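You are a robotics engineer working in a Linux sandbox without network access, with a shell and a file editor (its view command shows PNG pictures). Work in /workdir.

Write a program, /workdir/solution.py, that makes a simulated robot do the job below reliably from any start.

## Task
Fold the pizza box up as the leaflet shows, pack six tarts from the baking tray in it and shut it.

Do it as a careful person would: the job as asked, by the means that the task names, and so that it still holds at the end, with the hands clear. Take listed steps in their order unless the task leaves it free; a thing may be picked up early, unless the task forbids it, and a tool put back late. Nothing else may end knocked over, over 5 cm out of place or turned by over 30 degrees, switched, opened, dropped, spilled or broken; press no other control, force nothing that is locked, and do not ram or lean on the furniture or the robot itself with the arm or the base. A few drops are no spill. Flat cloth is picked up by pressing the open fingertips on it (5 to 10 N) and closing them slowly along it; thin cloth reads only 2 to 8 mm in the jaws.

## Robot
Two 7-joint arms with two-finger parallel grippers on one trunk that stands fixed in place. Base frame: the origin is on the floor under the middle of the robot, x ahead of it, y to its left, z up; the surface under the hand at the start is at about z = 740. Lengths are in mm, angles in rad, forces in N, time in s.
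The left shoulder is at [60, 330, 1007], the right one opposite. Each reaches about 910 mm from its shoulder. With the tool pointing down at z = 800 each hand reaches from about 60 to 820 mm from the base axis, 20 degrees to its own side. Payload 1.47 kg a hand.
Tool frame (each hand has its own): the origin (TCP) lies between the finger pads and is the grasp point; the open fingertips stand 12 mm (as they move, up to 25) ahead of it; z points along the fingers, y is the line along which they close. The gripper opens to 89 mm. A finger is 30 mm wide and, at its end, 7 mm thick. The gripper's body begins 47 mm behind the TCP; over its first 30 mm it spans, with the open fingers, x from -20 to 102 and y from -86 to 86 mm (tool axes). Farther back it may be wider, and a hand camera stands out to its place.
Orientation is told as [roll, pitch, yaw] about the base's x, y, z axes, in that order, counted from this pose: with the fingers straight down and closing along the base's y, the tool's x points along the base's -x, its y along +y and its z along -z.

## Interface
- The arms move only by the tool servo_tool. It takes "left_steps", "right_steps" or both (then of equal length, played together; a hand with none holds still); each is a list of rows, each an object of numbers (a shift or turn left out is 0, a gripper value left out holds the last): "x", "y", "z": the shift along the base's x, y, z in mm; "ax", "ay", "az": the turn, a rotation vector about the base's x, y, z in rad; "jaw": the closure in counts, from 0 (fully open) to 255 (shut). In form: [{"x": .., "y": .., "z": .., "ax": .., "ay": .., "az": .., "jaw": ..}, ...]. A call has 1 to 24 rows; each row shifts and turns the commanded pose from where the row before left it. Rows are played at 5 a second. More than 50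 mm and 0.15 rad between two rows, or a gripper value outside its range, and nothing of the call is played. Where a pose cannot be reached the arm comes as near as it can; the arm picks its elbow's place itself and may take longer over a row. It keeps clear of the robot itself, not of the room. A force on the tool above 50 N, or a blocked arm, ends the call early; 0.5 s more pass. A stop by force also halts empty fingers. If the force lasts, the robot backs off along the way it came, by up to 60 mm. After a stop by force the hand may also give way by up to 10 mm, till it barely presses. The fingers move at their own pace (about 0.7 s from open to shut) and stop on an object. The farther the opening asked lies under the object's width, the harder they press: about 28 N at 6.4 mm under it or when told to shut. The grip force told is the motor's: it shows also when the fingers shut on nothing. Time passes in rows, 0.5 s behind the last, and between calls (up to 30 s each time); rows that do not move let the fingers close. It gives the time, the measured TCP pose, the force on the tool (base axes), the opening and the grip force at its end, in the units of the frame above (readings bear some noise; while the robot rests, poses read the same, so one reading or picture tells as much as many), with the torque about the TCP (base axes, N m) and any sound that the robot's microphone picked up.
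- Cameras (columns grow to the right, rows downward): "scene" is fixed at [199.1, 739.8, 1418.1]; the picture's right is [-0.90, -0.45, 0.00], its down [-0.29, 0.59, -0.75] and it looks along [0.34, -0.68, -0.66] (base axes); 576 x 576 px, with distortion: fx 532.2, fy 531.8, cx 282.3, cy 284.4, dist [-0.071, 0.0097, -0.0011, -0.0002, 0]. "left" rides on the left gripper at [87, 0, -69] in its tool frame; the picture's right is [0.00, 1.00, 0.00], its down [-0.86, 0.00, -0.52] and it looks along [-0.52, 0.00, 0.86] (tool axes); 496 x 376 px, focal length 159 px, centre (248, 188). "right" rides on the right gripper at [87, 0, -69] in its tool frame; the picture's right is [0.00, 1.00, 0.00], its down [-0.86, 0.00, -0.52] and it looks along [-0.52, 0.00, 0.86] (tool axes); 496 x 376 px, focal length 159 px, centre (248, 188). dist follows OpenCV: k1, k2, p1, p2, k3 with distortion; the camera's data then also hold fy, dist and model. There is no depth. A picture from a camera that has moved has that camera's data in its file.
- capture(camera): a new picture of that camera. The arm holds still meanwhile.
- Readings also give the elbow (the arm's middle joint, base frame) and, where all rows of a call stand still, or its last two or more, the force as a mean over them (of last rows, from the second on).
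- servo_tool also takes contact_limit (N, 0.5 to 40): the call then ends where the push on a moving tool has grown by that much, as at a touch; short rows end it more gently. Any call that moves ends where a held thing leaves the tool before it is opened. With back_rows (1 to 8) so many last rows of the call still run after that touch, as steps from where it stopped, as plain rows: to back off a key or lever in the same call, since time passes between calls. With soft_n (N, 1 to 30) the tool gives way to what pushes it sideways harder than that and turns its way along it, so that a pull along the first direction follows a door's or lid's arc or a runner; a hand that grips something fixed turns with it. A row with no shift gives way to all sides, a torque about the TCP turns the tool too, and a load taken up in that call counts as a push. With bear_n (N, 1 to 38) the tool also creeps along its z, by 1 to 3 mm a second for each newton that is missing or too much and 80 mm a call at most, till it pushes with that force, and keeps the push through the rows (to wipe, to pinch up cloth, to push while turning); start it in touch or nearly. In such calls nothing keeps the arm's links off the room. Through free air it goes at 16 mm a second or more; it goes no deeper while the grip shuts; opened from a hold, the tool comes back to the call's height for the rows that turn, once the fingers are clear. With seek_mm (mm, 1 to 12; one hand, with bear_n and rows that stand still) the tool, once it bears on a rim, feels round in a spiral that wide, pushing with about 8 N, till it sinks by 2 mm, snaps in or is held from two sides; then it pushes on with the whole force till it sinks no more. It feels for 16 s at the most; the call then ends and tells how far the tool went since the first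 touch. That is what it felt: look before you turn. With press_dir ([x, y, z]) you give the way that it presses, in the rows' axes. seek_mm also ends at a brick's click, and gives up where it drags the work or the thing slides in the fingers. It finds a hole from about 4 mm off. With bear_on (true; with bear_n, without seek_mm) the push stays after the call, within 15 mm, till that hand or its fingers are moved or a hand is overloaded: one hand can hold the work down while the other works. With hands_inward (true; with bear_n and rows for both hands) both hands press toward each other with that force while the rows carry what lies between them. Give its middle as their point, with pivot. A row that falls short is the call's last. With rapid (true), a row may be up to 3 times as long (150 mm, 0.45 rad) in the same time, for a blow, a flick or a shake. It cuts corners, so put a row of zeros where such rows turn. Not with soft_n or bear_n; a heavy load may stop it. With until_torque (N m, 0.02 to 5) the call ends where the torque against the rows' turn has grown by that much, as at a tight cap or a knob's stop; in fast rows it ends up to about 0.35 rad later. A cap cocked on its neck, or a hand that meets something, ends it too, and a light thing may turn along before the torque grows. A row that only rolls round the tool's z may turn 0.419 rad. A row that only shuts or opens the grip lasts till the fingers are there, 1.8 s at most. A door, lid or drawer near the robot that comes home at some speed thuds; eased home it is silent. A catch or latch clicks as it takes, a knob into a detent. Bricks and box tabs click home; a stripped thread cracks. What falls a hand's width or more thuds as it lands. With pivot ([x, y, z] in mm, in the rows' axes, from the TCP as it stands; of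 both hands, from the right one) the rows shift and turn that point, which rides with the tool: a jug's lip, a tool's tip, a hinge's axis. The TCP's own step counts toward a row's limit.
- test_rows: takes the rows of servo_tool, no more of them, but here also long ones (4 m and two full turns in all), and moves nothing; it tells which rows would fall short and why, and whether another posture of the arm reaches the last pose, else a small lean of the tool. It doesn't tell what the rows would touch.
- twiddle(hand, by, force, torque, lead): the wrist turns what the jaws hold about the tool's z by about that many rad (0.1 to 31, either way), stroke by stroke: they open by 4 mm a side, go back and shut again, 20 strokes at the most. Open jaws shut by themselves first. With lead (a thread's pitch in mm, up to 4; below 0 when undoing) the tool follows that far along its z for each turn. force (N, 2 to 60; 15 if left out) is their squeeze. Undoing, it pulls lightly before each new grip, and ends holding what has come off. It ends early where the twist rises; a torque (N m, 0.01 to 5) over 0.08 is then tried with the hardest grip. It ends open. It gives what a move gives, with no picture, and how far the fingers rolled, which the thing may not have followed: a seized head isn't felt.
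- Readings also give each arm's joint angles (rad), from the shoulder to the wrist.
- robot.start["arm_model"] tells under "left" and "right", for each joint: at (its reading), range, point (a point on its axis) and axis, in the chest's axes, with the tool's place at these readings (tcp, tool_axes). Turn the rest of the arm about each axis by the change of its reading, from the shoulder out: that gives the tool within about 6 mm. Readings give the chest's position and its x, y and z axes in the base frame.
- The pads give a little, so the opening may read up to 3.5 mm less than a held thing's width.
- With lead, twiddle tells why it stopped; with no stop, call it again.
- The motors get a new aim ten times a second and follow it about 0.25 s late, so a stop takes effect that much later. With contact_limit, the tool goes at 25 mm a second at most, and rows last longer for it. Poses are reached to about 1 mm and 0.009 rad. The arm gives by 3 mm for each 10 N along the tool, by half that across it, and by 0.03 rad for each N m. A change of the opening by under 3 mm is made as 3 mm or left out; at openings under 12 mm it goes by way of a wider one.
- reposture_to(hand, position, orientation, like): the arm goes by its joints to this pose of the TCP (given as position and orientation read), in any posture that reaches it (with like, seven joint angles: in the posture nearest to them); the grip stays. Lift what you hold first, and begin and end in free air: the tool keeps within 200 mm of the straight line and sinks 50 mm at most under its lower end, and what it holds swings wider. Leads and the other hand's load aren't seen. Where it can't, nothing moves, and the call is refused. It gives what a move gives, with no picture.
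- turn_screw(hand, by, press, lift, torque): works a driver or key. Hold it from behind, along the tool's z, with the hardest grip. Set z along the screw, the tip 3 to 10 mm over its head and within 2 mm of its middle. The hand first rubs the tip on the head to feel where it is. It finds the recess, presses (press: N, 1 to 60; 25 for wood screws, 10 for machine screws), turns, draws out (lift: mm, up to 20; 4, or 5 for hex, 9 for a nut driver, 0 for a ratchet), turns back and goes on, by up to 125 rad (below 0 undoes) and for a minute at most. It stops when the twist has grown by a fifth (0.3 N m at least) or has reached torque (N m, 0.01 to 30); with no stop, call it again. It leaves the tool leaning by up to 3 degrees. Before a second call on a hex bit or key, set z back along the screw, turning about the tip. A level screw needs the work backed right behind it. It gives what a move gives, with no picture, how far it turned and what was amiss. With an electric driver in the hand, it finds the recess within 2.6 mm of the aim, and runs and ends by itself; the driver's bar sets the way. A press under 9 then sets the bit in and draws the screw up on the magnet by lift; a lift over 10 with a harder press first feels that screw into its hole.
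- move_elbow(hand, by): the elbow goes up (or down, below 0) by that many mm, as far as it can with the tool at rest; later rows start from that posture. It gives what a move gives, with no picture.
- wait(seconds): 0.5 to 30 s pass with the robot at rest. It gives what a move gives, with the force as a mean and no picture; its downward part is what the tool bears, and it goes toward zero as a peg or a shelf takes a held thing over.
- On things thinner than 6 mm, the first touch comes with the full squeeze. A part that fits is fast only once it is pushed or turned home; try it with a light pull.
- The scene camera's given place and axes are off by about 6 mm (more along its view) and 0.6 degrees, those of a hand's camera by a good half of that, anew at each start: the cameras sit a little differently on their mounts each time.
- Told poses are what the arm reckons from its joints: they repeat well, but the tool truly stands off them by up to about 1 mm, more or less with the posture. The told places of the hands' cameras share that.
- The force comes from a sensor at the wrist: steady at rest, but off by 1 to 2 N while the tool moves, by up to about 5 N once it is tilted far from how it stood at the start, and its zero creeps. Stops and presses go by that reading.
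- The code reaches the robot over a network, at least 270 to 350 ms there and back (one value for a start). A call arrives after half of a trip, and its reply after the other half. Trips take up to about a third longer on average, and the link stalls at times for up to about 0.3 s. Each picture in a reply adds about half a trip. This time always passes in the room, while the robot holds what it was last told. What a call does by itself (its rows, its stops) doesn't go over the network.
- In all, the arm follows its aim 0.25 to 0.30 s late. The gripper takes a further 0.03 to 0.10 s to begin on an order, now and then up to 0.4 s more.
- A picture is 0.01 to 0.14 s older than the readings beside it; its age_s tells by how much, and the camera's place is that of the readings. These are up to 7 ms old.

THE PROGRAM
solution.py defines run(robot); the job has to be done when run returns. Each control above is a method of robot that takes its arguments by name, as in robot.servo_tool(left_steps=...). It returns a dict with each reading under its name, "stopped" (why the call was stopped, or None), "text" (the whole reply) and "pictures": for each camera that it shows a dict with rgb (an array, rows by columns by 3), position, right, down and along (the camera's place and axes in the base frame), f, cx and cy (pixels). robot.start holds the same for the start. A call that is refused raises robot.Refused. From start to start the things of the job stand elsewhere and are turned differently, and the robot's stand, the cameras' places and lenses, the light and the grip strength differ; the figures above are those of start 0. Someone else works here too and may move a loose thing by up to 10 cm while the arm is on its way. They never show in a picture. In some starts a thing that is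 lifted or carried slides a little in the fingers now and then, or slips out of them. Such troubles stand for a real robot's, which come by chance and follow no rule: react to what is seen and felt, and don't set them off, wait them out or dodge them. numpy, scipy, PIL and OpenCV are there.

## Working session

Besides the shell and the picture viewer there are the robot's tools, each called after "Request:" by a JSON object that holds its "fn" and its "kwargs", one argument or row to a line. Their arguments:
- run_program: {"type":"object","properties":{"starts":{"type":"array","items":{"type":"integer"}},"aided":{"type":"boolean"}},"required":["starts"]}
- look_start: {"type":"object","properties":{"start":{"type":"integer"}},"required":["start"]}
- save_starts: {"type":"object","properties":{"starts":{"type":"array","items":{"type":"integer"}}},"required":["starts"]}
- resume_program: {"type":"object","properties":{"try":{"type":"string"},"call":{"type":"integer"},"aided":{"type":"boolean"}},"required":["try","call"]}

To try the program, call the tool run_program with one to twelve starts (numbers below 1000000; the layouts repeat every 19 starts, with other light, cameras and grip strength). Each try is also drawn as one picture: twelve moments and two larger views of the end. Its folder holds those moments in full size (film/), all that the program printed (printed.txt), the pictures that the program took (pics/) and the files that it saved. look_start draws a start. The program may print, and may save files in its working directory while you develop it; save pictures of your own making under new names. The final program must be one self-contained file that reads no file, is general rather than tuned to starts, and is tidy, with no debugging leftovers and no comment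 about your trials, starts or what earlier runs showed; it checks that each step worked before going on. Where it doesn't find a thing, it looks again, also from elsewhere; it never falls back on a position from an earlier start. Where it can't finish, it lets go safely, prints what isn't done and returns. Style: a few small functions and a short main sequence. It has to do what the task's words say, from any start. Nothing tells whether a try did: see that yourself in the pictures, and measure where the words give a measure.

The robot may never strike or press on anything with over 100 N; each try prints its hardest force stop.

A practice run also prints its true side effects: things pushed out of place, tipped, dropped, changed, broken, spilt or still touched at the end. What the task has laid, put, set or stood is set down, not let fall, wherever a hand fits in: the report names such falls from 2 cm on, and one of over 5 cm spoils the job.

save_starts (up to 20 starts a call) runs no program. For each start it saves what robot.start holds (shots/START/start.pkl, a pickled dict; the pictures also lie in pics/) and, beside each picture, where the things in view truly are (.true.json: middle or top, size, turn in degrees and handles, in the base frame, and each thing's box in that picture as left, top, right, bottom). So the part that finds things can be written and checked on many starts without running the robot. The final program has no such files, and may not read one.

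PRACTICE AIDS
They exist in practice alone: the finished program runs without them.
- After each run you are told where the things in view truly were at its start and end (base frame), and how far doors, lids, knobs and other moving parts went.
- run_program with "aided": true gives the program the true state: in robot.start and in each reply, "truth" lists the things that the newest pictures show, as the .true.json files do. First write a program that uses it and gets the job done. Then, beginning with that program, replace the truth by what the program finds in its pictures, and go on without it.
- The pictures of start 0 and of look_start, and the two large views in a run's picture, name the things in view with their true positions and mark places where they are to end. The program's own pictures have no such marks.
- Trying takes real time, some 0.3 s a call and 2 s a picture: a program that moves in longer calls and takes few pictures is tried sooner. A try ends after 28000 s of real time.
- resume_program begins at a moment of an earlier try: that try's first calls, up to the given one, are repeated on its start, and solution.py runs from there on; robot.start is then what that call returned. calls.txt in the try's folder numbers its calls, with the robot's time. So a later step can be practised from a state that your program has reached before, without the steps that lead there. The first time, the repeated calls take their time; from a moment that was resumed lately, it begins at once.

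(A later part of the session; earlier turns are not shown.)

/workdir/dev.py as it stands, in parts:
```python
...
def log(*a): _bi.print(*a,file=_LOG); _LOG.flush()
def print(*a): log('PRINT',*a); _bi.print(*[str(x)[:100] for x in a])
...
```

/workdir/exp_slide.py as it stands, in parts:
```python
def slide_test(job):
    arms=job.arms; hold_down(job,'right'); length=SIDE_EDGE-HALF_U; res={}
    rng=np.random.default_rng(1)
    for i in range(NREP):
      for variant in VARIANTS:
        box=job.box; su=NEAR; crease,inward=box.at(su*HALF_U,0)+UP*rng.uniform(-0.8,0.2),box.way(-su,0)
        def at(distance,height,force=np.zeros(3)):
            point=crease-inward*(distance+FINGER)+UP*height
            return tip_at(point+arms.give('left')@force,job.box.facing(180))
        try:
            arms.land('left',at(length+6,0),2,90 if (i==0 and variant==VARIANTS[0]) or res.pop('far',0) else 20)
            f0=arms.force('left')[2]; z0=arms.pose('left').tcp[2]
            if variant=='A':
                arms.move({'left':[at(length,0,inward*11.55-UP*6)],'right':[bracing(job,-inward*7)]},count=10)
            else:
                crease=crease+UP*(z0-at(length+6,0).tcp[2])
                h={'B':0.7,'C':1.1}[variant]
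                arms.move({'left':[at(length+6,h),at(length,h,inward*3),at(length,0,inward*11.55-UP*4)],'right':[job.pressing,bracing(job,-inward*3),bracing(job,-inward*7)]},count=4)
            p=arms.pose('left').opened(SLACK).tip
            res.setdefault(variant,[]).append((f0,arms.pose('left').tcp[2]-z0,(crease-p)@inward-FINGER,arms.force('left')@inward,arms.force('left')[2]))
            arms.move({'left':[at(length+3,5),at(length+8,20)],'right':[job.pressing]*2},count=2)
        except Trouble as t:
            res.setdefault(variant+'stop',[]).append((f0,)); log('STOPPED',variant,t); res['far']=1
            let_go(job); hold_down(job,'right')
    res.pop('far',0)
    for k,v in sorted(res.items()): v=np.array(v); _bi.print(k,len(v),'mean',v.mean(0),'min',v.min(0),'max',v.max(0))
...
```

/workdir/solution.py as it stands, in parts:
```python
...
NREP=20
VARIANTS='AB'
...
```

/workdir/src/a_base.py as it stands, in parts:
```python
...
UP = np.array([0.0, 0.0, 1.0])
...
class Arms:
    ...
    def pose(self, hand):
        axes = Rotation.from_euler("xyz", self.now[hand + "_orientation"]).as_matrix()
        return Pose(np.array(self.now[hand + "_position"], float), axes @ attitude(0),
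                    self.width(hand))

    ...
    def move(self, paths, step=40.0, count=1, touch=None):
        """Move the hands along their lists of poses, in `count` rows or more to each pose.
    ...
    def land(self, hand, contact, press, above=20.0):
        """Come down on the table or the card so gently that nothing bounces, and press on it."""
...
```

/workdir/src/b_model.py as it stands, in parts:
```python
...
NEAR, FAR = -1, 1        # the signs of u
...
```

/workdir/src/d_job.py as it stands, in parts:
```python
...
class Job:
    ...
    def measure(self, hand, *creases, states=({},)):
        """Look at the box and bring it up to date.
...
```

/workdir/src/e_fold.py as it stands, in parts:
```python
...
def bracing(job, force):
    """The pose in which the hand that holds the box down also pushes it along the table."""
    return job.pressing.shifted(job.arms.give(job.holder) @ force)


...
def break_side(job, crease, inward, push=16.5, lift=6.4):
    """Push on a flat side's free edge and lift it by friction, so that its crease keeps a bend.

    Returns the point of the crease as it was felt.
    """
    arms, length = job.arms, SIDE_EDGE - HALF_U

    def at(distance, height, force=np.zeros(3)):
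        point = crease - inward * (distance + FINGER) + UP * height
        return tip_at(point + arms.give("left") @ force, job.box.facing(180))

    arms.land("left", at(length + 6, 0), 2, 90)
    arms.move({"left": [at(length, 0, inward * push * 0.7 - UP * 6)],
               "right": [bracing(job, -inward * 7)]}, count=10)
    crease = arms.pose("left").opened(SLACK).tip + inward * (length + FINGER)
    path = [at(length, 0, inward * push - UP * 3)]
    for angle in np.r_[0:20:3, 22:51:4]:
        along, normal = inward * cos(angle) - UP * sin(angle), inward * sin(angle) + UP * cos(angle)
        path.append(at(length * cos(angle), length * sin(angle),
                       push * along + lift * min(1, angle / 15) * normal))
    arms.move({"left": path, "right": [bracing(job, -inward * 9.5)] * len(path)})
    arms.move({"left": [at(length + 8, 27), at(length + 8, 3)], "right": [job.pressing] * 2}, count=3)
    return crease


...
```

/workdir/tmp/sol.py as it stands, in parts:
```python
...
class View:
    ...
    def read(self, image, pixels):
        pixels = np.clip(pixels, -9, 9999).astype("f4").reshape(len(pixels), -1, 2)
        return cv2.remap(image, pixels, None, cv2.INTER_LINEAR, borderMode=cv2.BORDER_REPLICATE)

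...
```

Request:
{"fn": "run_program", "kwargs": {
  "starts": [240063,240054],
  "aided": true
}}

```text
start 240063: the program ran to its end; ended at 611 s after 257 calls; force stops 2, the hardest at 50 N; side effects: pizza box is still touched; picture: runs/152_start240063/film.png
truly, at the start (base frame, mm): pizza box middle [575.0, 205.0, 741.0], turned -23.0 degrees; tart middle [581.0, -73.0, 754.0], turned -154.0 degrees; pizza box inside top [576.0, 207.0, 743.0], turned -23.0 degrees; tart middle [583.0, -156.0, 754.0], turned -97.0 degrees; tart middle [499.0, -159.0, 754.0], turned 149.0 degrees; tart middle [667.0, -154.0, 754.0], turned 17.0 degrees; tart middle [665.0, -71.0, 754.0], turned -40.0 degrees; tart middle [497.0, -76.0, 754.0], turned 92.0 degrees; pizza box left front ear middle [416.0, 136.0, 741.0], turned to -0.0 degrees (shut 90.0, open 0.0); pizza box left side middle [466.0, 252.0, 741.0], turned to 0.0 degrees (shut 90.0, open 0.0); pizza box front wall middle [526.0, 91.0, 741.0], turned to -0.0 degrees (shut 90.0, open 0.0); pizza box wall top middle [516.0, 67.0, 741.0], turned to 0.0 degrees (shut 90.0, open 0.0); pizza box inner wall middle [506.0, 44.0, 741.0], turned to 0.0 degrees (shut 90.0, open 0.0); baking tray middle [582.0, -115.0, 744.0], turned 92.0 degrees; pizza box left back ear middle [515.0, 366.0, 741.0], turned to 0.0 degrees (shut 90.0, open 0.0); rinse arm middle [605.0, -310.0, 762.0], turned 0.0 degrees
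truly, at the end (base frame, mm): pizza box middle [455.0, 232.0, 741.0], turned -18.0 degrees; tart middle [581.0, -73.0, 754.0], turned -154.0 degrees; pizza box inside top [456.0, 234.0, 743.0], turned -18.0 degrees; tart middle [583.0, -156.0, 754.0], turned -97.0 degrees; tart middle [499.0, -159.0, 754.0], turned 149.0 degrees; tart middle [667.0, -154.0, 754.0], turned 17.0 degrees; tart middle [665.0, -71.0, 754.0], turned -40.0 degrees; tart middle [497.0, -76.0, 754.0], turned 92.0 degrees; pizza box left side middle [342.0, 269.0, 742.0], turned to 1.4 degrees (shut 90.0, open 0.0); pizza box front wall middle [417.0, 114.0, 742.0], turned to 0.1 degrees (shut 90.0, open 0.0); pizza box wall top middle [409.0, 89.0, 742.0], turned to -0.0 degrees (shut 90.0, open 0.0); pizza box right side middle [569.0, 195.0, 742.0], turned to 0.2 degrees (shut 90.0, open 0.0); pizza box inner wall middle [401.0, 65.0, 742.0], turned to -0.0 degrees (shut 90.0, open 0.0); pizza box right front ear middle [529.0, 75.0, 742.0], turned to 0.0 degrees (shut 90.0, open 0.0); pizza box left back ear middle [381.0, 387.0, 742.0], turned to 0.2 degrees (shut 90.0, open 0.0); pizza box left front ear middle [303.0, 148.0, 742.0], turned to 0.1 degrees (shut 90.0, open 0.0)
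truly, parts that move: pizza box left front ear turns from 90 (shut) to 0 (open) degrees: -0 at the start, -0 to 0.2 on the way, 0.1 at the end; pizza box left side turns from 90 (shut) to 0 (open) degrees: 0 at the start, -0.1 to 1.4 on the way, 1.4 at the end; pizza box front wall turns from 90 (shut) to 0 (open) degrees: -0 at the start, -0 to 0.1 on the way, 0.1 at the end; pizza box wall top turns from 90 (shut) to 0 (open) degrees: 0 at the start, 0 to 0 on the way, -0 at the end; pizza box inner wall turns from 90 (shut) to 0 (open) degrees: 0 at the start, 0 to 0 on the way, -0 at the end; pizza box left back ear turns from 90 (shut) to 0 (open) degrees: 0 at the start, 0 to 0.3 on the way, 0.2 at the end; pizza box left lid wing turns from 90 (shut) to 0 (open) degrees: 0 at the start, 0 to 0.1 on the way, 0.1 at the end; pizza box lid turns from 90 (shut) to 0 (open) degrees: 0 at the start, 0 to 0 on the way, -0 at the end
A 18 mean [  4.4   0.1  45.6 -11.    7.7] min [  1.6  -0.1  45.2 -15.9   2.9] max [ 7.1  0.4 45.9 -7.9 13.8]
Astop 2 mean [4.2] min [2.4] max [6.]
B 20 mean [  3.7   0.4  45.5 -10.9   4.5] min [  2.    0.1  45.1 -12.5   1.9] max [ 6.7  1.1 45.9 -9.3  5.8]

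start 240054: the program ran to its end; ended at 555 s after 236 calls; force stops 1, the hardest at 50 N; side effects: pizza box is still touched; picture: runs/152_start240054/film.png
truly, at the start (base frame, mm): pizza box middle [637.0, 188.0, 741.0], turned -27.0 degrees; tart middle [541.0, -202.0, 754.0], turned 144.0 degrees; pizza box inside top [638.0, 190.0, 743.0], turned -27.0 degrees; tart middle [624.0, -206.0, 754.0], turned -102.0 degrees; tart middle [708.0, -210.0, 754.0], turned 12.0 degrees; tart middle [545.0, -119.0, 754.0], turned 87.0 degrees; tart middle [628.0, -123.0, 754.0], turned -159.0 degrees; tart middle [712.0, -127.0, 754.0], turned -45.0 degrees; pizza box left front ear middle [474.0, 129.0, 741.0], turned to -0.0 degrees (shut 90.0, open 0.0); pizza box inner wall middle [557.0, 32.0, 741.0], turned to 0.0 degrees (shut 90.0, open 0.0); pizza box wall top middle [569.0, 54.0, 741.0], turned to 0.0 degrees (shut 90.0, open 0.0); pizza box front wall middle [581.0, 77.0, 741.0], turned to -0.0 degrees (shut 90.0, open 0.0); pizza box left side middle [531.0, 242.0, 741.0], turned to 0.0 degrees (shut 90.0, open 0.0); baking tray middle [626.0, -164.0, 744.0], turned 87.0 degrees; rinse arm middle [655.0, -360.0, 762.0], turned 0.0 degrees; pizza box right front ear middle [685.0, 21.0, 741.0], turned to -0.0 degrees (shut 90.0, open 0.0)
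truly, at the end (base frame, mm): pizza box middle [496.0, 183.0, 741.0], turned -19.0 degrees; tart middle [541.0, -202.0, 754.0], turned 144.0 degrees; pizza box inside top [497.0, 184.0, 743.0], turned -19.0 degrees; tart middle [624.0, -206.0, 754.0], turned -102.0 degrees; tart middle [708.0, -210.0, 754.0], turned 12.0 degrees; tart middle [545.0, -119.0, 754.0], turned 87.0 degrees; tart middle [628.0, -123.0, 754.0], turned -159.0 degrees; tart middle [712.0, -127.0, 754.0], turned -45.0 degrees; pizza box left side middle [383.0, 221.0, 742.0], turned to 1.3 degrees (shut 90.0, open 0.0); pizza box front wall middle [456.0, 65.0, 742.0], turned to 0.1 degrees (shut 90.0, open 0.0); pizza box wall top middle [448.0, 40.0, 742.0], turned to -0.0 degrees (shut 90.0, open 0.0); pizza box right side middle [609.0, 144.0, 742.0], turned to 0.2 degrees (shut 90.0, open 0.0); pizza box inner wall middle [440.0, 16.0, 742.0], turned to -0.0 degrees (shut 90.0, open 0.0); pizza box right front ear middle [568.0, 24.0, 742.0], turned to 0.0 degrees (shut 90.0, open 0.0); pizza box left front ear middle [343.0, 100.0, 742.0], turned to 0.0 degrees (shut 90.0, open 0.0); pizza box left back ear middle [423.0, 338.0, 742.0], turned to 0.2 degrees (shut 90.0, open 0.0)
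truly, parts that move: pizza box left front ear turns from 90 (shut) to 0 (open) degrees: -0 at the start, -0 to 0.1 on the way, 0 at the end; pizza box inner wall turns from 90 (shut) to 0 (open) degrees: 0 at the start, 0 to 0 on the way, -0 at the end; pizza box wall top turns from 90 (shut) to 0 (open) degrees: 0 at the start, 0 to 0 on the way, -0 at the end; pizza box front wall turns from 90 (shut) to 0 (open) degrees: -0 at the start, -0 to 0.1 on the way, 0.1 at the end; pizza box left side turns from 90 (shut) to 0 (open) degrees: 0 at the start, 0 to 1.4 on the way, 1.3 at the end; pizza box right front ear turns from 90 (shut) to 0 (open) degrees: -0 at the start, -0 to -0 on the way, 0 at the end; pizza box left lid wing turns from 90 (shut) to 0 (open) degrees: 0 at the start, 0 to 0 on the way, 0 at the end; pizza box left back ear turns from 90 (shut) to 0 (open) degrees: 0 at the start, 0 to 0.3 on the way, 0.2 at the end
A 19 mean [ 3.9  0.1 44.9 -9.9  6.4] min [  1.8  -0.2  44.6 -14.4   2.6] max [ 5.8  0.3 45.4 -8.3 14.4]
Astop 1 mean [6.8] min [6.8] max [6.8]
B 20 mean [ 4.   0.4 44.9 -9.4  3.1] min [  1.7  -0.1  44.7 -10.6   1.7] max [ 6.5  1.  45.2 -7.9  4. ]
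```

```bash
cd /workdir && python3 - <<'E'
s=open('exp_slide.py').read()
s=s.replace("su=NEAR;","su=NEAR if variant.isupper() else FAR;")
s=s.replace("2,90 if (i==0 and variant==VARIANTS[0]) or res.pop('far',0) else 20)","2,40)")
s=s.replace("h={'B':0.7,'C':1.1}[variant]","h,dn={'B':(0.7,4),'D':(0.5,7),'E':(0.3,6)}[variant.upper()]").replace("inward*11.55-UP*4)","inward*11.55-UP*dn)")
s=s.replace("at(length+8,20)","at(length+8,40)")
open('exp_slide.py','w').write(s)
E
./mk "KEEP=False" "NREP=14" "VARIANTS='DEde'" "$(cat exp_slide.py)"
```

```text
(no output)
```

Request:
{"fn": "run_program", "kwargs": {
  "starts": [240063,240054,240057],
  "aided": true
}}

```text
start 240063: the program ran to its end; ended at 1598 s after 638 calls; force stops 25, the hardest at 75 N; side effects: pizza box is still touched; picture: runs/153_start240063/film.png
truly, at the start (base frame, mm): pizza box middle [575.0, 205.0, 741.0], turned -23.0 degrees; tart middle [581.0, -73.0, 754.0], turned -154.0 degrees; pizza box inside top [576.0, 207.0, 743.0], turned -23.0 degrees; tart middle [583.0, -156.0, 754.0], turned -97.0 degrees; tart middle [499.0, -159.0, 754.0], turned 149.0 degrees; tart middle [667.0, -154.0, 754.0], turned 17.0 degrees; tart middle [665.0, -71.0, 754.0], turned -40.0 degrees; tart middle [497.0, -76.0, 754.0], turned 92.0 degrees; pizza box left front ear middle [416.0, 136.0, 741.0], turned to -0.0 degrees (shut 90.0, open 0.0); pizza box left side middle [466.0, 252.0, 741.0], turned to 0.0 degrees (shut 90.0, open 0.0); pizza box front wall middle [526.0, 91.0, 741.0], turned to -0.0 degrees (shut 90.0, open 0.0); pizza box wall top middle [516.0, 67.0, 741.0], turned to 0.0 degrees (shut 90.0, open 0.0); pizza box inner wall middle [506.0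, 44.0, 741.0], turned to 0.0 degrees (shut 90.0, open 0.0); baking tray middle [582.0, -115.0, 744.0], turned 92.0 degrees; pizza box left back ear middle [515.0, 366.0, 741.0], turned to 0.0 degrees (shut 90.0, open 0.0); rinse arm middle [605.0, -310.0, 762.0], turned 0.0 degrees
truly, at the end (base frame, mm): pizza box middle [361.0, 234.0, 741.0], turned -22.0 degrees; tart middle [581.0, -73.0, 754.0], turned -154.0 degrees; pizza box inside top [361.0, 236.0, 743.0], turned -22.0 degrees; tart middle [583.0, -156.0, 754.0], turned -97.0 degrees; tart middle [499.0, -159.0, 754.0], turned 149.0 degrees; tart middle [667.0, -154.0, 754.0], turned 17.0 degrees; tart middle [665.0, -71.0, 754.0], turned -40.0 degrees; tart middle [497.0, -76.0, 754.0], turned 92.0 degrees; pizza box left side middle [250.0, 278.0, 742.0], turned to 0.6 degrees (shut 90.0, open 0.0); pizza box front wall middle [314.0, 119.0, 742.0], turned to 0.2 degrees (shut 90.0, open 0.0); pizza box wall top middle [305.0, 95.0, 742.0], turned to -0.1 degrees (shut 90.0, open 0.0); pizza box right side middle [471.0, 190.0, 742.0], turned to 1.0 degrees (shut 90.0, open 0.0); pizza box inner wall middle [295.0, 71.0, 742.0], turned to -0.0 degrees (shut 90.0, open 0.0); pizza box right front ear middle [424.0, 72.0, 742.0], turned to 0.2 degrees (shut 90.0, open 0.0); pizza box left back ear middle [296.0, 393.0, 742.0], turned to 0.3 degrees (shut 90.0, open 0.0); pizza box left front ear middle [203.0, 161.0, 742.0], turned to 0.1 degrees (shut 90.0, open 0.0)
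truly, parts that move: pizza box left front ear turns from 90 (shut) to 0 (open) degrees: -0 at the start, -0 to 0.5 on the way, 0.1 at the end; pizza box left side turns from 90 (shut) to 0 (open) degrees: 0 at the start, -0.1 to 1.4 on the way, 0.6 at the end; pizza box front wall turns from 90 (shut) to 0 (open) degrees: -0 at the start, -0 to 0.5 on the way, 0.2 at the end; pizza box wall top turns from 90 (shut) to 0 (open) degrees: 0 at the start, -0.1 to 0 on the way, -0.1 at the end; pizza box inner wall turns from 90 (shut) to 0 (open) degrees: 0 at the start, 0 to 0 on the way, -0 at the end; pizza box left back ear turns from 90 (shut) to 0 (open) degrees: 0 at the start, 0 to 0.7 on the way, 0.3 at the end; pizza box left lid wing turns from 90 (shut) to 0 (open) degrees: 0 at the start, 0 to 0.3 on the way, 0.3 at the end; pizza box lid turns from 90 (shut) to 0 (open) degrees: 0 at the start, 0 to 0 on the way, -0 at the end
Letting go: the right hand does not reach its place

start 240054: the program ran to its end; ended at 3671 s after 1426 calls; force stops 60, the hardest at 73 N; side effects: pizza box is still touched; pizza box front is still touched; pizza box left side is still touched; pizza box left front ear is still touched; picture: runs/153_start240054/film.png
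truly, at the start (base frame, mm): pizza box middle [637.0, 188.0, 741.0], turned -27.0 degrees; tart middle [541.0, -202.0, 754.0], turned 144.0 degrees; pizza box inside top [638.0, 190.0, 743.0], turned -27.0 degrees; tart middle [624.0, -206.0, 754.0], turned -102.0 degrees; tart middle [708.0, -210.0, 754.0], turned 12.0 degrees; tart middle [545.0, -119.0, 754.0], turned 87.0 degrees; tart middle [628.0, -123.0, 754.0], turned -159.0 degrees; tart middle [712.0, -127.0, 754.0], turned -45.0 degrees; pizza box left front ear middle [474.0, 129.0, 741.0], turned to -0.0 degrees (shut 90.0, open 0.0); pizza box inner wall middle [557.0, 32.0, 741.0], turned to 0.0 degrees (shut 90.0, open 0.0); pizza box wall top middle [569.0, 54.0, 741.0], turned to 0.0 degrees (shut 90.0, open 0.0); pizza box front wall middle [581.0, 77.0, 741.0], turned to -0.0 degrees (shut 90.0, open 0.0); pizza box left side middle [531.0, 242.0, 741.0], turned to 0.0 degrees (shut 90.0, open 0.0); baking tray middle [626.0, -164.0, 744.0], turned 87.0 degrees; rinse arm middle [655.0, -360.0, 762.0], turned 0.0 degrees; pizza box right front ear middle [685.0, 21.0, 741.0], turned to -0.0 degrees (shut 90.0, open 0.0)
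truly, at the end (base frame, mm): pizza box middle [266.0, 126.0, 741.0], turned -25.0 degrees; pizza box inside top [267.0, 127.0, 743.0], turned -25.0 degrees; tart middle [624.0, -206.0, 754.0], turned -102.0 degrees; tart middle [708.0, -210.0, 754.0], turned 12.0 degrees; tart middle [628.0, -123.0, 754.0], turned -159.0 degrees; tart middle [712.0, -127.0, 754.0], turned -45.0 degrees; pizza box front wall middle [213.0, 13.0, 742.0], turned to 0.2 degrees (shut 90.0, open 0.0); pizza box right side middle [374.0, 75.0, 742.0], turned to 1.3 degrees (shut 90.0, open 0.0); pizza box wall top middle [202.0, -11.0, 742.0], turned to -0.1 degrees (shut 90.0, open 0.0); pizza box inner wall middle [191.0, -34.0, 742.0], turned to -0.1 degrees (shut 90.0, open 0.0); pizza box right front ear middle [320.0, -40.0, 742.0], turned to 0.3 degrees (shut 90.0, open 0.0); pizza box left side middle [158.0, 176.0, 742.0], turned to 0.5 degrees (shut 90.0, open 0.0); pizza box right back ear middle [426.0, 187.0, 742.0], turned to 0.3 degrees (shut 90.0, open 0.0); pizza box left front ear middle [104.0, 61.0, 742.0], turned to 0.1 degrees (shut 90.0, open 0.0); pizza box back wall middle [318.0, 238.0, 741.0], turned to 0.1 degrees (shut 90.0, open 0.0); pizza box left back ear middle [210.0, 288.0, 742.0], turned to 0.2 degrees (shut 90.0, open 0.0)
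truly, parts that move: pizza box left front ear turns from 90 (shut) to 0 (open) degrees: -0 at the start, -0.2 to 0.9 on the way, 0.1 at the end; pizza box inner wall turns from 90 (shut) to 0 (open) degrees: 0 at the start, -0.1 to 0 on the way, -0.1 at the end; pizza box wall top turns from 90 (shut) to 0 (open) degrees: 0 at the start, -0.1 to 0 on the way, -0.1 at the end; pizza box front wall turns from 90 (shut) to 0 (open) degrees: -0 at the start, -0 to 0.8 on the way, 0.2 at the end; pizza box left side turns from 90 (shut) to 0 (open) degrees: 0 at the start, -0.1 to 1.4 on the way, 0.5 at the end; pizza box right front ear turns from 90 (shut) to 0 (open) degrees: -0 at the start, -0 to 0.7 on the way, 0.3 at the end; pizza box left lid wing turns from 90 (shut) to 0 (open) degrees: 0 at the start, 0 to 0.3 on the way, 0.3 at the end; pizza box left back ear turns from 90 (shut) to 0 (open) degrees: 0 at the start, 0 to 0.8 on the way, 0.2 at the end
Letting go: the right hand does not reach its place
Letting go: the right hand does not reach its place
Letting go: the right hand does not reach its place
D 1 mean [-1.3 -0.5 43.4 -8.6  2.8] min [-1.3 -0.5 43.4 -8.6  2.8] max [-1.3 -0.5 43.4 -8.6  2.8]
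Dstop 13 mean [2.2] min [0.2] max [3.3]
E 10 mean [-1.6  3.2 40.8 -3.5  0.1] min [ -1.9  -0.6  38.4 -10.6  -1.9] max [-1.4  7.9 43.9  0.6  3.5]
Estop 4 mean [1.7] min [1.2] max [2.4]
d 4 mean [  1.8   0.2  45.9 -12.3   5.8] min [  1.2  -0.1  45.6 -12.6   3.9] max [  2.9   0.4  46.3 -11.4   7.1]
dstop 10 mean [-1.6] min [-1.9] max [-1.4]
e 14 mean [  2.1   0.3  45.9 -12.    5.1] min [  0.2   0.   45.5 -12.8   2.9] max [  3.3   0.6  46.3 -11.1   7.4]

start 240057: the program ran to its end; ended at 1562 s after 627 calls; force stops 27, the hardest at 66 N; side effects: pizza box is still touched; picture: runs/153_start240057/film.png
truly, at the start (base frame, mm): pizza box middle [595.0, 336.0, 741.0], turned -16.0 degrees; tart middle [670.0, 33.0, 754.0], turned -38.0 degrees; pizza box inside top [596.0, 338.0, 743.0], turned -16.0 degrees; tart middle [591.0, -56.0, 754.0], turned -95.0 degrees; tart middle [586.0, 27.0, 754.0], turned -152.0 degrees; tart middle [507.0, -61.0, 754.0], turned 151.0 degrees; tart middle [675.0, -50.0, 754.0], turned 19.0 degrees; tart middle [502.0, 22.0, 754.0], turned 94.0 degrees; pizza box left front ear middle [445.0, 248.0, 741.0], turned to -0.0 degrees (shut 90.0, open 0.0); rinse arm middle [605.0, -210.0, 762.0], turned 0.0 degrees; baking tray middle [589.0, -14.0, 744.0], turned 94.0 degrees; pizza box left side middle [481.0, 370.0, 741.0], turned to 0.0 degrees (shut 90.0, open 0.0); pizza box front wall middle [560.0, 217.0, 741.0], turned to -0.0 degrees (shut 90.0, open 0.0); pizza box wall top middle [553.0, 192.0, 741.0], turned to 0.0 degrees (shut 90.0, open 0.0); pizza box inner wall middle [545.0, 168.0, 741.0], turned to 0.0 degrees (shut 90.0, open 0.0); wash arm middle [605.0, -285.0, 764.0], turned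 0.0 degrees
truly, at the end (base frame, mm): pizza box middle [374.0, 384.0, 741.0], turned -32.0 degrees; tart middle [670.0, 33.0, 754.0], turned -38.0 degrees; pizza box inside top [375.0, 385.0, 743.0], turned -32.0 degrees; tart middle [502.0, 22.0, 754.0], turned 94.0 degrees; pizza box right side middle [475.0, 321.0, 742.0], turned to 1.3 degrees (shut 90.0, open 0.0); pizza box front wall middle [308.0, 278.0, 742.0], turned to 0.2 degrees (shut 90.0, open 0.0); pizza box wall top middle [294.0, 256.0, 742.0], turned to -0.0 degrees (shut 90.0, open 0.0); pizza box inner wall middle [281.0, 235.0, 742.0], turned to -0.0 degrees (shut 90.0, open 0.0); pizza box right front ear middle [408.0, 213.0, 742.0], turned to 0.4 degrees (shut 90.0, open 0.0); pizza box right back ear middle [540.0, 426.0, 742.0], turned to 0.5 degrees (shut 90.0, open 0.0); pizza box left side middle [272.0, 447.0, 742.0], turned to 0.6 degrees (shut 90.0, open 0.0); pizza box left front ear middle [206.0, 339.0, 742.0], turned to 0.3 degrees (shut 90.0, open 0.0); pizza box back wall middle [439.0, 489.0, 741.0], turned to 0.0 degrees (shut 90.0, open 0.0); pizza box left back ear middle [338.0, 552.0, 742.0], turned to 0.3 degrees (shut 90.0, open 0.0); pizza box right lid wing middle [597.0, 535.0, 742.0], turned to 0.4 degrees (shut 90.0, open 0.0); pizza box lid middle [502.0, 590.0, 742.0], turned to -0.0 degrees (shut 90.0, open 0.0)
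truly, parts that move: pizza box left front ear turns from 90 (shut) to 0 (open) degrees: -0 at the start, -0 to 0.4 on the way, 0.3 at the end; pizza box left side turns from 90 (shut) to 0 (open) degrees: 0 at the start, -0.1 to 1.4 on the way, 0.6 at the end; pizza box front wall turns from 90 (shut) to 0 (open) degrees: -0 at the start, -0 to 0.4 on the way, 0.2 at the end; pizza box wall top turns from 90 (shut) to 0 (open) degrees: 0 at the start, -0.1 to 0 on the way, -0 at the end; pizza box inner wall turns from 90 (shut) to 0 (open) degrees: 0 at the start, 0 to 0 on the way, -0 at the end; pizza box left back ear turns from 90 (shut) to 0 (open) degrees: 0 at the start, 0 to 0.7 on the way, 0.3 at the end; pizza box left lid wing turns from 90 (shut) to 0 (open) degrees: 0 at the start, 0 to 0.5 on the way, 0.4 at the end; pizza box back wall turns from 90 (shut) to 0 (open) degrees: -0 at the start, -0 to 0.1 on the way, 0 at the end
D 1 mean [  2.8   0.7  45.9 -12.2   6.9] min [  2.8   0.7  45.9 -12.2   6.9] max [  2.8   0.7  45.9 -12.2   6.9]
Dstop 13 mean [2.1] min [-0.2] max [3.6]
E 14 mean [  3.    0.1  45.4 -13.4   6.1] min [  1.1  -0.1  44.9 -16.5   3.9] max [  5.9   0.4  45.9 -10.2   8.8]
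dstop 14 mean [3.] min [1.1] max [5.9]
e 14 mean [ 2.2  0.3 44.1 -9.3  8.3] min [ -0.2  -0.2  43.4 -10.7   6.2] max [ 3.6  0.7 44.5 -5.9 10. ]
```

```bash
cd /workdir && grep -B2 "^STOPPED" runs/153_start240057/log.txt | head -12 | cut -c1-170
python3 - <<'E'
s=open('exp_slide.py').read()
s=s.replace("    for i in range(NREP):\n      for variant in VARIANTS:\n","    for group in VARIANTS:\n     job.measure('left',('side',NEAR if group.isupper() else FAR))\n     for i in range(NREP):\n      for variant in group:\n")
open('exp_slide.py','w').write(s)
E
./mk "KEEP=False" "NREP=14" "VARIANTS=['DE','de']" "$(cat exp_slide.py)"
```

```text
62  L 304,379,804 F0,0,0 w7.6 R 459,275,769 F0,0,26 w0.0    
63  L 533,306,804 F0,-1,0 w7.6 STOP row 12 (right): force on tool passed its li   box=468,328,741,y-18,t0
STOPPED d a move was stopped: stopped in row 12 (right hand): the force on the tool passed its limit at 50 N (the readings are from after the stop); the commanded pose is
--
83  L 625,276,805 F0,0,0 w7.6 R 466,272,769 F0,0,26 w0.0    
84  L 448,337,811 F-1,2,0 w7.6 STOP row 11 (left): force on tool passed its lim   box=439,341,741,y-19,t0
STOPPED D a move was stopped: stopped in row 11 (left hand): the force on the tool passed its limit at 62 N (the readings are from after the stop) (hand on the other arm)
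--
104  L 285,393,804 F0,0,0 w7.6 R 437,284,769 F0,1,25 w0.0    
105  L 501,320,799 F5,4,-8 w7.6 STOP row 12 (left): force on tool passed its lim   box=450,336,741,y-19,t0
STOPPED d a move was stopped: stopped in row 12 (left hand): the force on the tool passed its limit at 66 N (the readings are from after the stop) (hand on the other arm)
--
```

Request:
{"fn": "run_program", "kwargs": {
  "starts": [240063,240054],
  "aided": true
}}

```text
start 240063: the program ran to its end; ended at 741 s after 301 calls; force stops 0; side effects: pizza box is still touched; picture: runs/154_start240063/film.png
truly, at the start (base frame, mm): pizza box middle [575.0, 205.0, 741.0], turned -23.0 degrees; tart middle [581.0, -73.0, 754.0], turned -154.0 degrees; pizza box inside top [576.0, 207.0, 743.0], turned -23.0 degrees; tart middle [583.0, -156.0, 754.0], turned -97.0 degrees; tart middle [499.0, -159.0, 754.0], turned 149.0 degrees; tart middle [667.0, -154.0, 754.0], turned 17.0 degrees; tart middle [665.0, -71.0, 754.0], turned -40.0 degrees; tart middle [497.0, -76.0, 754.0], turned 92.0 degrees; pizza box left front ear middle [416.0, 136.0, 741.0], turned to -0.0 degrees (shut 90.0, open 0.0); pizza box left side middle [466.0, 252.0, 741.0], turned to 0.0 degrees (shut 90.0, open 0.0); pizza box front wall middle [526.0, 91.0, 741.0], turned to -0.0 degrees (shut 90.0, open 0.0); pizza box wall top middle [516.0, 67.0, 741.0], turned to 0.0 degrees (shut 90.0, open 0.0); pizza box inner wall middle [506.0, 44.0, 741.0], turned to 0.0 degrees (shut 90.0, open 0.0); baking tray middle [582.0, -115.0, 744.0], turned 92.0 degrees; pizza box left back ear middle [515.0, 366.0, 741.0], turned to 0.0 degrees (shut 90.0, open 0.0); rinse arm middle [605.0, -310.0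, 762.0], turned 0.0 degrees
truly, at the end (base frame, mm): pizza box middle [460.0, 234.0, 741.0], turned -17.0 degrees; tart middle [581.0, -73.0, 754.0], turned -154.0 degrees; pizza box inside top [460.0, 236.0, 743.0], turned -17.0 degrees; tart middle [583.0, -156.0, 754.0], turned -97.0 degrees; tart middle [499.0, -159.0, 754.0], turned 149.0 degrees; tart middle [497.0, -76.0, 754.0], turned 92.0 degrees; pizza box right side middle [574.0, 200.0, 742.0], turned to 1.2 degrees (shut 90.0, open 0.0); pizza box front wall middle [424.0, 115.0, 742.0], turned to 0.1 degrees (shut 90.0, open 0.0); pizza box wall top middle [417.0, 90.0, 742.0], turned to -0.0 degrees (shut 90.0, open 0.0); pizza box inner wall middle [409.0, 66.0, 742.0], turned to -0.0 degrees (shut 90.0, open 0.0); pizza box right front ear middle [537.0, 79.0, 742.0], turned to -0.0 degrees (shut 90.0, open 0.0); pizza box right back ear middle [609.0, 319.0, 742.0], turned to 0.1 degrees (shut 90.0, open 0.0); pizza box left side middle [345.0, 268.0, 742.0], turned to 1.0 degrees (shut 90.0, open 0.0); pizza box left front ear middle [309.0, 147.0, 742.0], turned to 0.0 degrees (shut 90.0, open 0.0); pizza box back wall middle [495.0, 353.0, 741.0], turned to 0.1 degrees (shut 90.0, open 0.0); pizza box left back ear middle [381.0, 387.0, 742.0], turned to 0.1 degrees (shut 90.0, open 0.0)
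truly, parts that move: pizza box left front ear turns from 90 (shut) to 0 (open) degrees: -0 at the start, -0 to 0.1 on the way, 0 at the end; pizza box left side turns from 90 (shut) to 0 (open) degrees: 0 at the start, -0.1 to 1.4 on the way, 1 at the end; pizza box front wall turns from 90 (shut) to 0 (open) degrees: -0 at the start, -0 to 0.1 on the way, 0.1 at the end; pizza box wall top turns from 90 (shut) to 0 (open) degrees: 0 at the start, 0 to 0 on the way, -0 at the end; pizza box inner wall turns from 90 (shut) to 0 (open) degrees: 0 at the start, 0 to 0 on the way, -0 at the end; pizza box left back ear turns from 90 (shut) to 0 (open) degrees: 0 at the start, 0 to 0.3 on the way, 0.1 at the end; pizza box left lid wing turns from 90 (shut) to 0 (open) degrees: 0 at the start, 0 to 0 on the way, 0 at the end; pizza box lid turns from 90 (shut) to 0 (open) degrees: 0 at the start, 0 to 0 on the way, -0 at the end
D 14 mean [  4.2   0.2  44.9 -11.3   6.7] min [  1.2  -0.1  43.7 -13.9   5.3] max [ 6.9  0.7 45.8 -9.3  9.1]
E 14 mean [  4.2   0.1  44.8 -10.4   6.1] min [  2.5  -0.1  43.5 -11.7   2.7] max [ 7.2  0.5 45.8 -6.5  9.8]
d 14 mean [  3.4   0.3  45.3 -11.    7. ] min [  1.8   0.   44.7 -13.1   5.3] max [ 3.9  0.5 45.8 -8.5  8.6]
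e 14 mean [  2.9   0.2  45.3 -11.3   6.4] min [  1.4  -0.1  44.8 -12.2   4.6] max [  3.9   0.4  45.7 -10.7   7.2]

start 240054: the program ran to its end; ended at 737 s after 303 calls; force stops 1, the hardest at 50 N; side effects: pizza box is still touched; picture: runs/154_start240054/film.png
truly, at the start (base frame, mm): pizza box middle [637.0, 188.0, 741.0], turned -27.0 degrees; tart middle [541.0, -202.0, 754.0], turned 144.0 degrees; pizza box inside top [638.0, 190.0, 743.0], turned -27.0 degrees; tart middle [624.0, -206.0, 754.0], turned -102.0 degrees; tart middle [708.0, -210.0, 754.0], turned 12.0 degrees; tart middle [545.0, -119.0, 754.0], turned 87.0 degrees; tart middle [628.0, -123.0, 754.0], turned -159.0 degrees; tart middle [712.0, -127.0, 754.0], turned -45.0 degrees; pizza box left front ear middle [474.0, 129.0, 741.0], turned to -0.0 degrees (shut 90.0, open 0.0); pizza box inner wall middle [557.0, 32.0, 741.0], turned to 0.0 degrees (shut 90.0, open 0.0); pizza box wall top middle [569.0, 54.0, 741.0], turned to 0.0 degrees (shut 90.0, open 0.0); pizza box front wall middle [581.0, 77.0, 741.0], turned to -0.0 degrees (shut 90.0, open 0.0); pizza box left side middle [531.0, 242.0, 741.0], turned to 0.0 degrees (shut 90.0, open 0.0); baking tray middle [626.0, -164.0, 744.0], turned 87.0 degrees; rinse arm middle [655.0, -360.0, 762.0], turned 0.0 degrees; pizza box right front ear middle [685.0, 21.0, 741.0], turned to -0.0 degrees (shut 90.0, open 0.0)
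truly, at the end (base frame, mm): pizza box middle [495.0, 175.0, 741.0], turned -19.0 degrees; pizza box inside top [495.0, 177.0, 743.0], turned -19.0 degrees; tart middle [628.0, -123.0, 754.0], turned -159.0 degrees; pizza box front wall middle [455.0, 58.0, 742.0], turned to 0.1 degrees (shut 90.0, open 0.0); pizza box right side middle [608.0, 137.0, 742.0], turned to 1.4 degrees (shut 90.0, open 0.0); pizza box wall top middle [447.0, 33.0, 742.0], turned to -0.0 degrees (shut 90.0, open 0.0); pizza box inner wall middle [439.0, 9.0, 742.0], turned to -0.0 degrees (shut 90.0, open 0.0); pizza box right front ear middle [567.0, 17.0, 742.0], turned to -0.0 degrees (shut 90.0, open 0.0); pizza box right back ear middle [647.0, 254.0, 742.0], turned to 0.1 degrees (shut 90.0, open 0.0); pizza box left side middle [382.0, 214.0, 742.0], turned to 1.0 degrees (shut 90.0, open 0.0); pizza box left front ear middle [341.0, 94.0, 742.0], turned to 0.0 degrees (shut 90.0, open 0.0); pizza box back wall middle [535.0, 293.0, 741.0], turned to 0.0 degrees (shut 90.0, open 0.0); pizza box left back ear middle [422.0, 331.0, 742.0], turned to 0.1 degrees (shut 90.0, open 0.0); pizza box right lid wing middle [678.0, 373.0, 742.0], turned to 0.0 degrees (shut 90.0, open 0.0); pizza box leaflet middle [907.0, -5.0, 873.0], turned -91.0 degrees; baking tray middle [626.0, -164.0, 744.0], turned 87.0 degrees
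truly, parts that move: pizza box left front ear turns from 90 (shut) to 0 (open) degrees: -0 at the start, -0 to 0.1 on the way, 0 at the end; pizza box inner wall turns from 90 (shut) to 0 (open) degrees: 0 at the start, 0 to 0 on the way, -0 at the end; pizza box wall top turns from 90 (shut) to 0 (open) degrees: 0 at the start, 0 to 0 on the way, -0 at the end; pizza box front wall turns from 90 (shut) to 0 (open) degrees: -0 at the start, -0 to 0.1 on the way, 0.1 at the end; pizza box left side turns from 90 (shut) to 0 (open) degrees: 0 at the start, 0 to 1.4 on the way, 1 at the end; pizza box right front ear turns from 90 (shut) to 0 (open) degrees: -0 at the start, -0 to -0 on the way, -0 at the end; pizza box left lid wing turns from 90 (shut) to 0 (open) degrees: 0 at the start, 0 to 0 on the way, 0 at the end; pizza box left back ear turns from 90 (shut) to 0 (open) degrees: 0 at the start, 0 to 0.2 on the way, 0.1 at the end
D 13 mean [  4.    0.2  45.3 -11.5   7.8] min [  2.1  -0.2  45.  -12.7   5.4] max [ 8.3  0.5 45.6 -9.6  9.8]
Dstop 1 mean [6.3] min [6.3] max [6.3]
E 14 mean [  4.5   0.2  45.3 -11.4   7.3] min [  1.8  -0.1  45.2 -12.9   3.3] max [ 8.3  0.5 45.5 -8.8  9.8]
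d 14 mean [ 3.6  0.2 44.9 -9.5  9.1] min [  1.6   0.   44.6 -10.    7.4] max [ 4.6  0.6 45.1 -8.4  9.9]
e 14 mean [ 3.5  0.2 44.9 -9.4  8.7] min [  2.3   0.   44.7 -10.7   6.9] max [ 4.5  0.5 45.1 -7.4 10.8]
```

```bash
cd /workdir && grep -B2 "^STOPPED" runs/154_start240054/log.txt | cut -c1-170
grep -l "def break_side" src/*.py
python3 - <<'E'
p='src/e_fold.py'; s=open(p).read()
old='''    arms.land("left", at(length + 6, 0), 2, 90)
    arms.move({"left": [at(length, 0, inward * push * 0.7 - UP * 6)],
               "right": [bracing(job, -inward * 7)]}, count=10)
'''
new='''    arms.land("left", at(length + 6, 0), 2, 90)
    crease = crease + UP * (arms.pose("left").tcp - at(length + 6, 0).tcp)
    # The fingers come up to the edge just off the table, on which they would chatter.
    arms.move({"left": [at(length + 6, 0.4), at(length, 0.4, inward * 3),
                        at(length, 0, inward * push * 0.7 - UP * 5)],
               "right": [bracing(job, -inward * force) for force in (0, 3, 7)]}, count=4)
'''
assert old in s
open(p,'w').write(s.replace(old,new))
E
./mk "KEEP=False" "STOP=2"
cat > sides.py <<'E'
import sys,glob,re
for r in sys.argv[1:]:
  for d in sorted(glob.glob('runs/%s_*'%r)):
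    t=open(d+'/log.txt').read().split('STEP 1')[1]
    print(d[5:],'calls',len(re.findall(r'\n\d+ ',t)),' '.join(re.findall(r'[LR]S=-?\d+|STOP row \d+ \(\w+\)',t)))
E
```

```text
128  L 340,228,768 F1,0,0 w8.1    
129  L 341,229,764 F1,0,-1 w8.1 STOP row 7 (left): force on tool passed its limi   
STOPPED D a move was stopped: stopped in row 7 (left hand): the force on the tool passed its limit at 50 N (the readings are from after the stop); the commanded pose is n
src/e_fold.py
```

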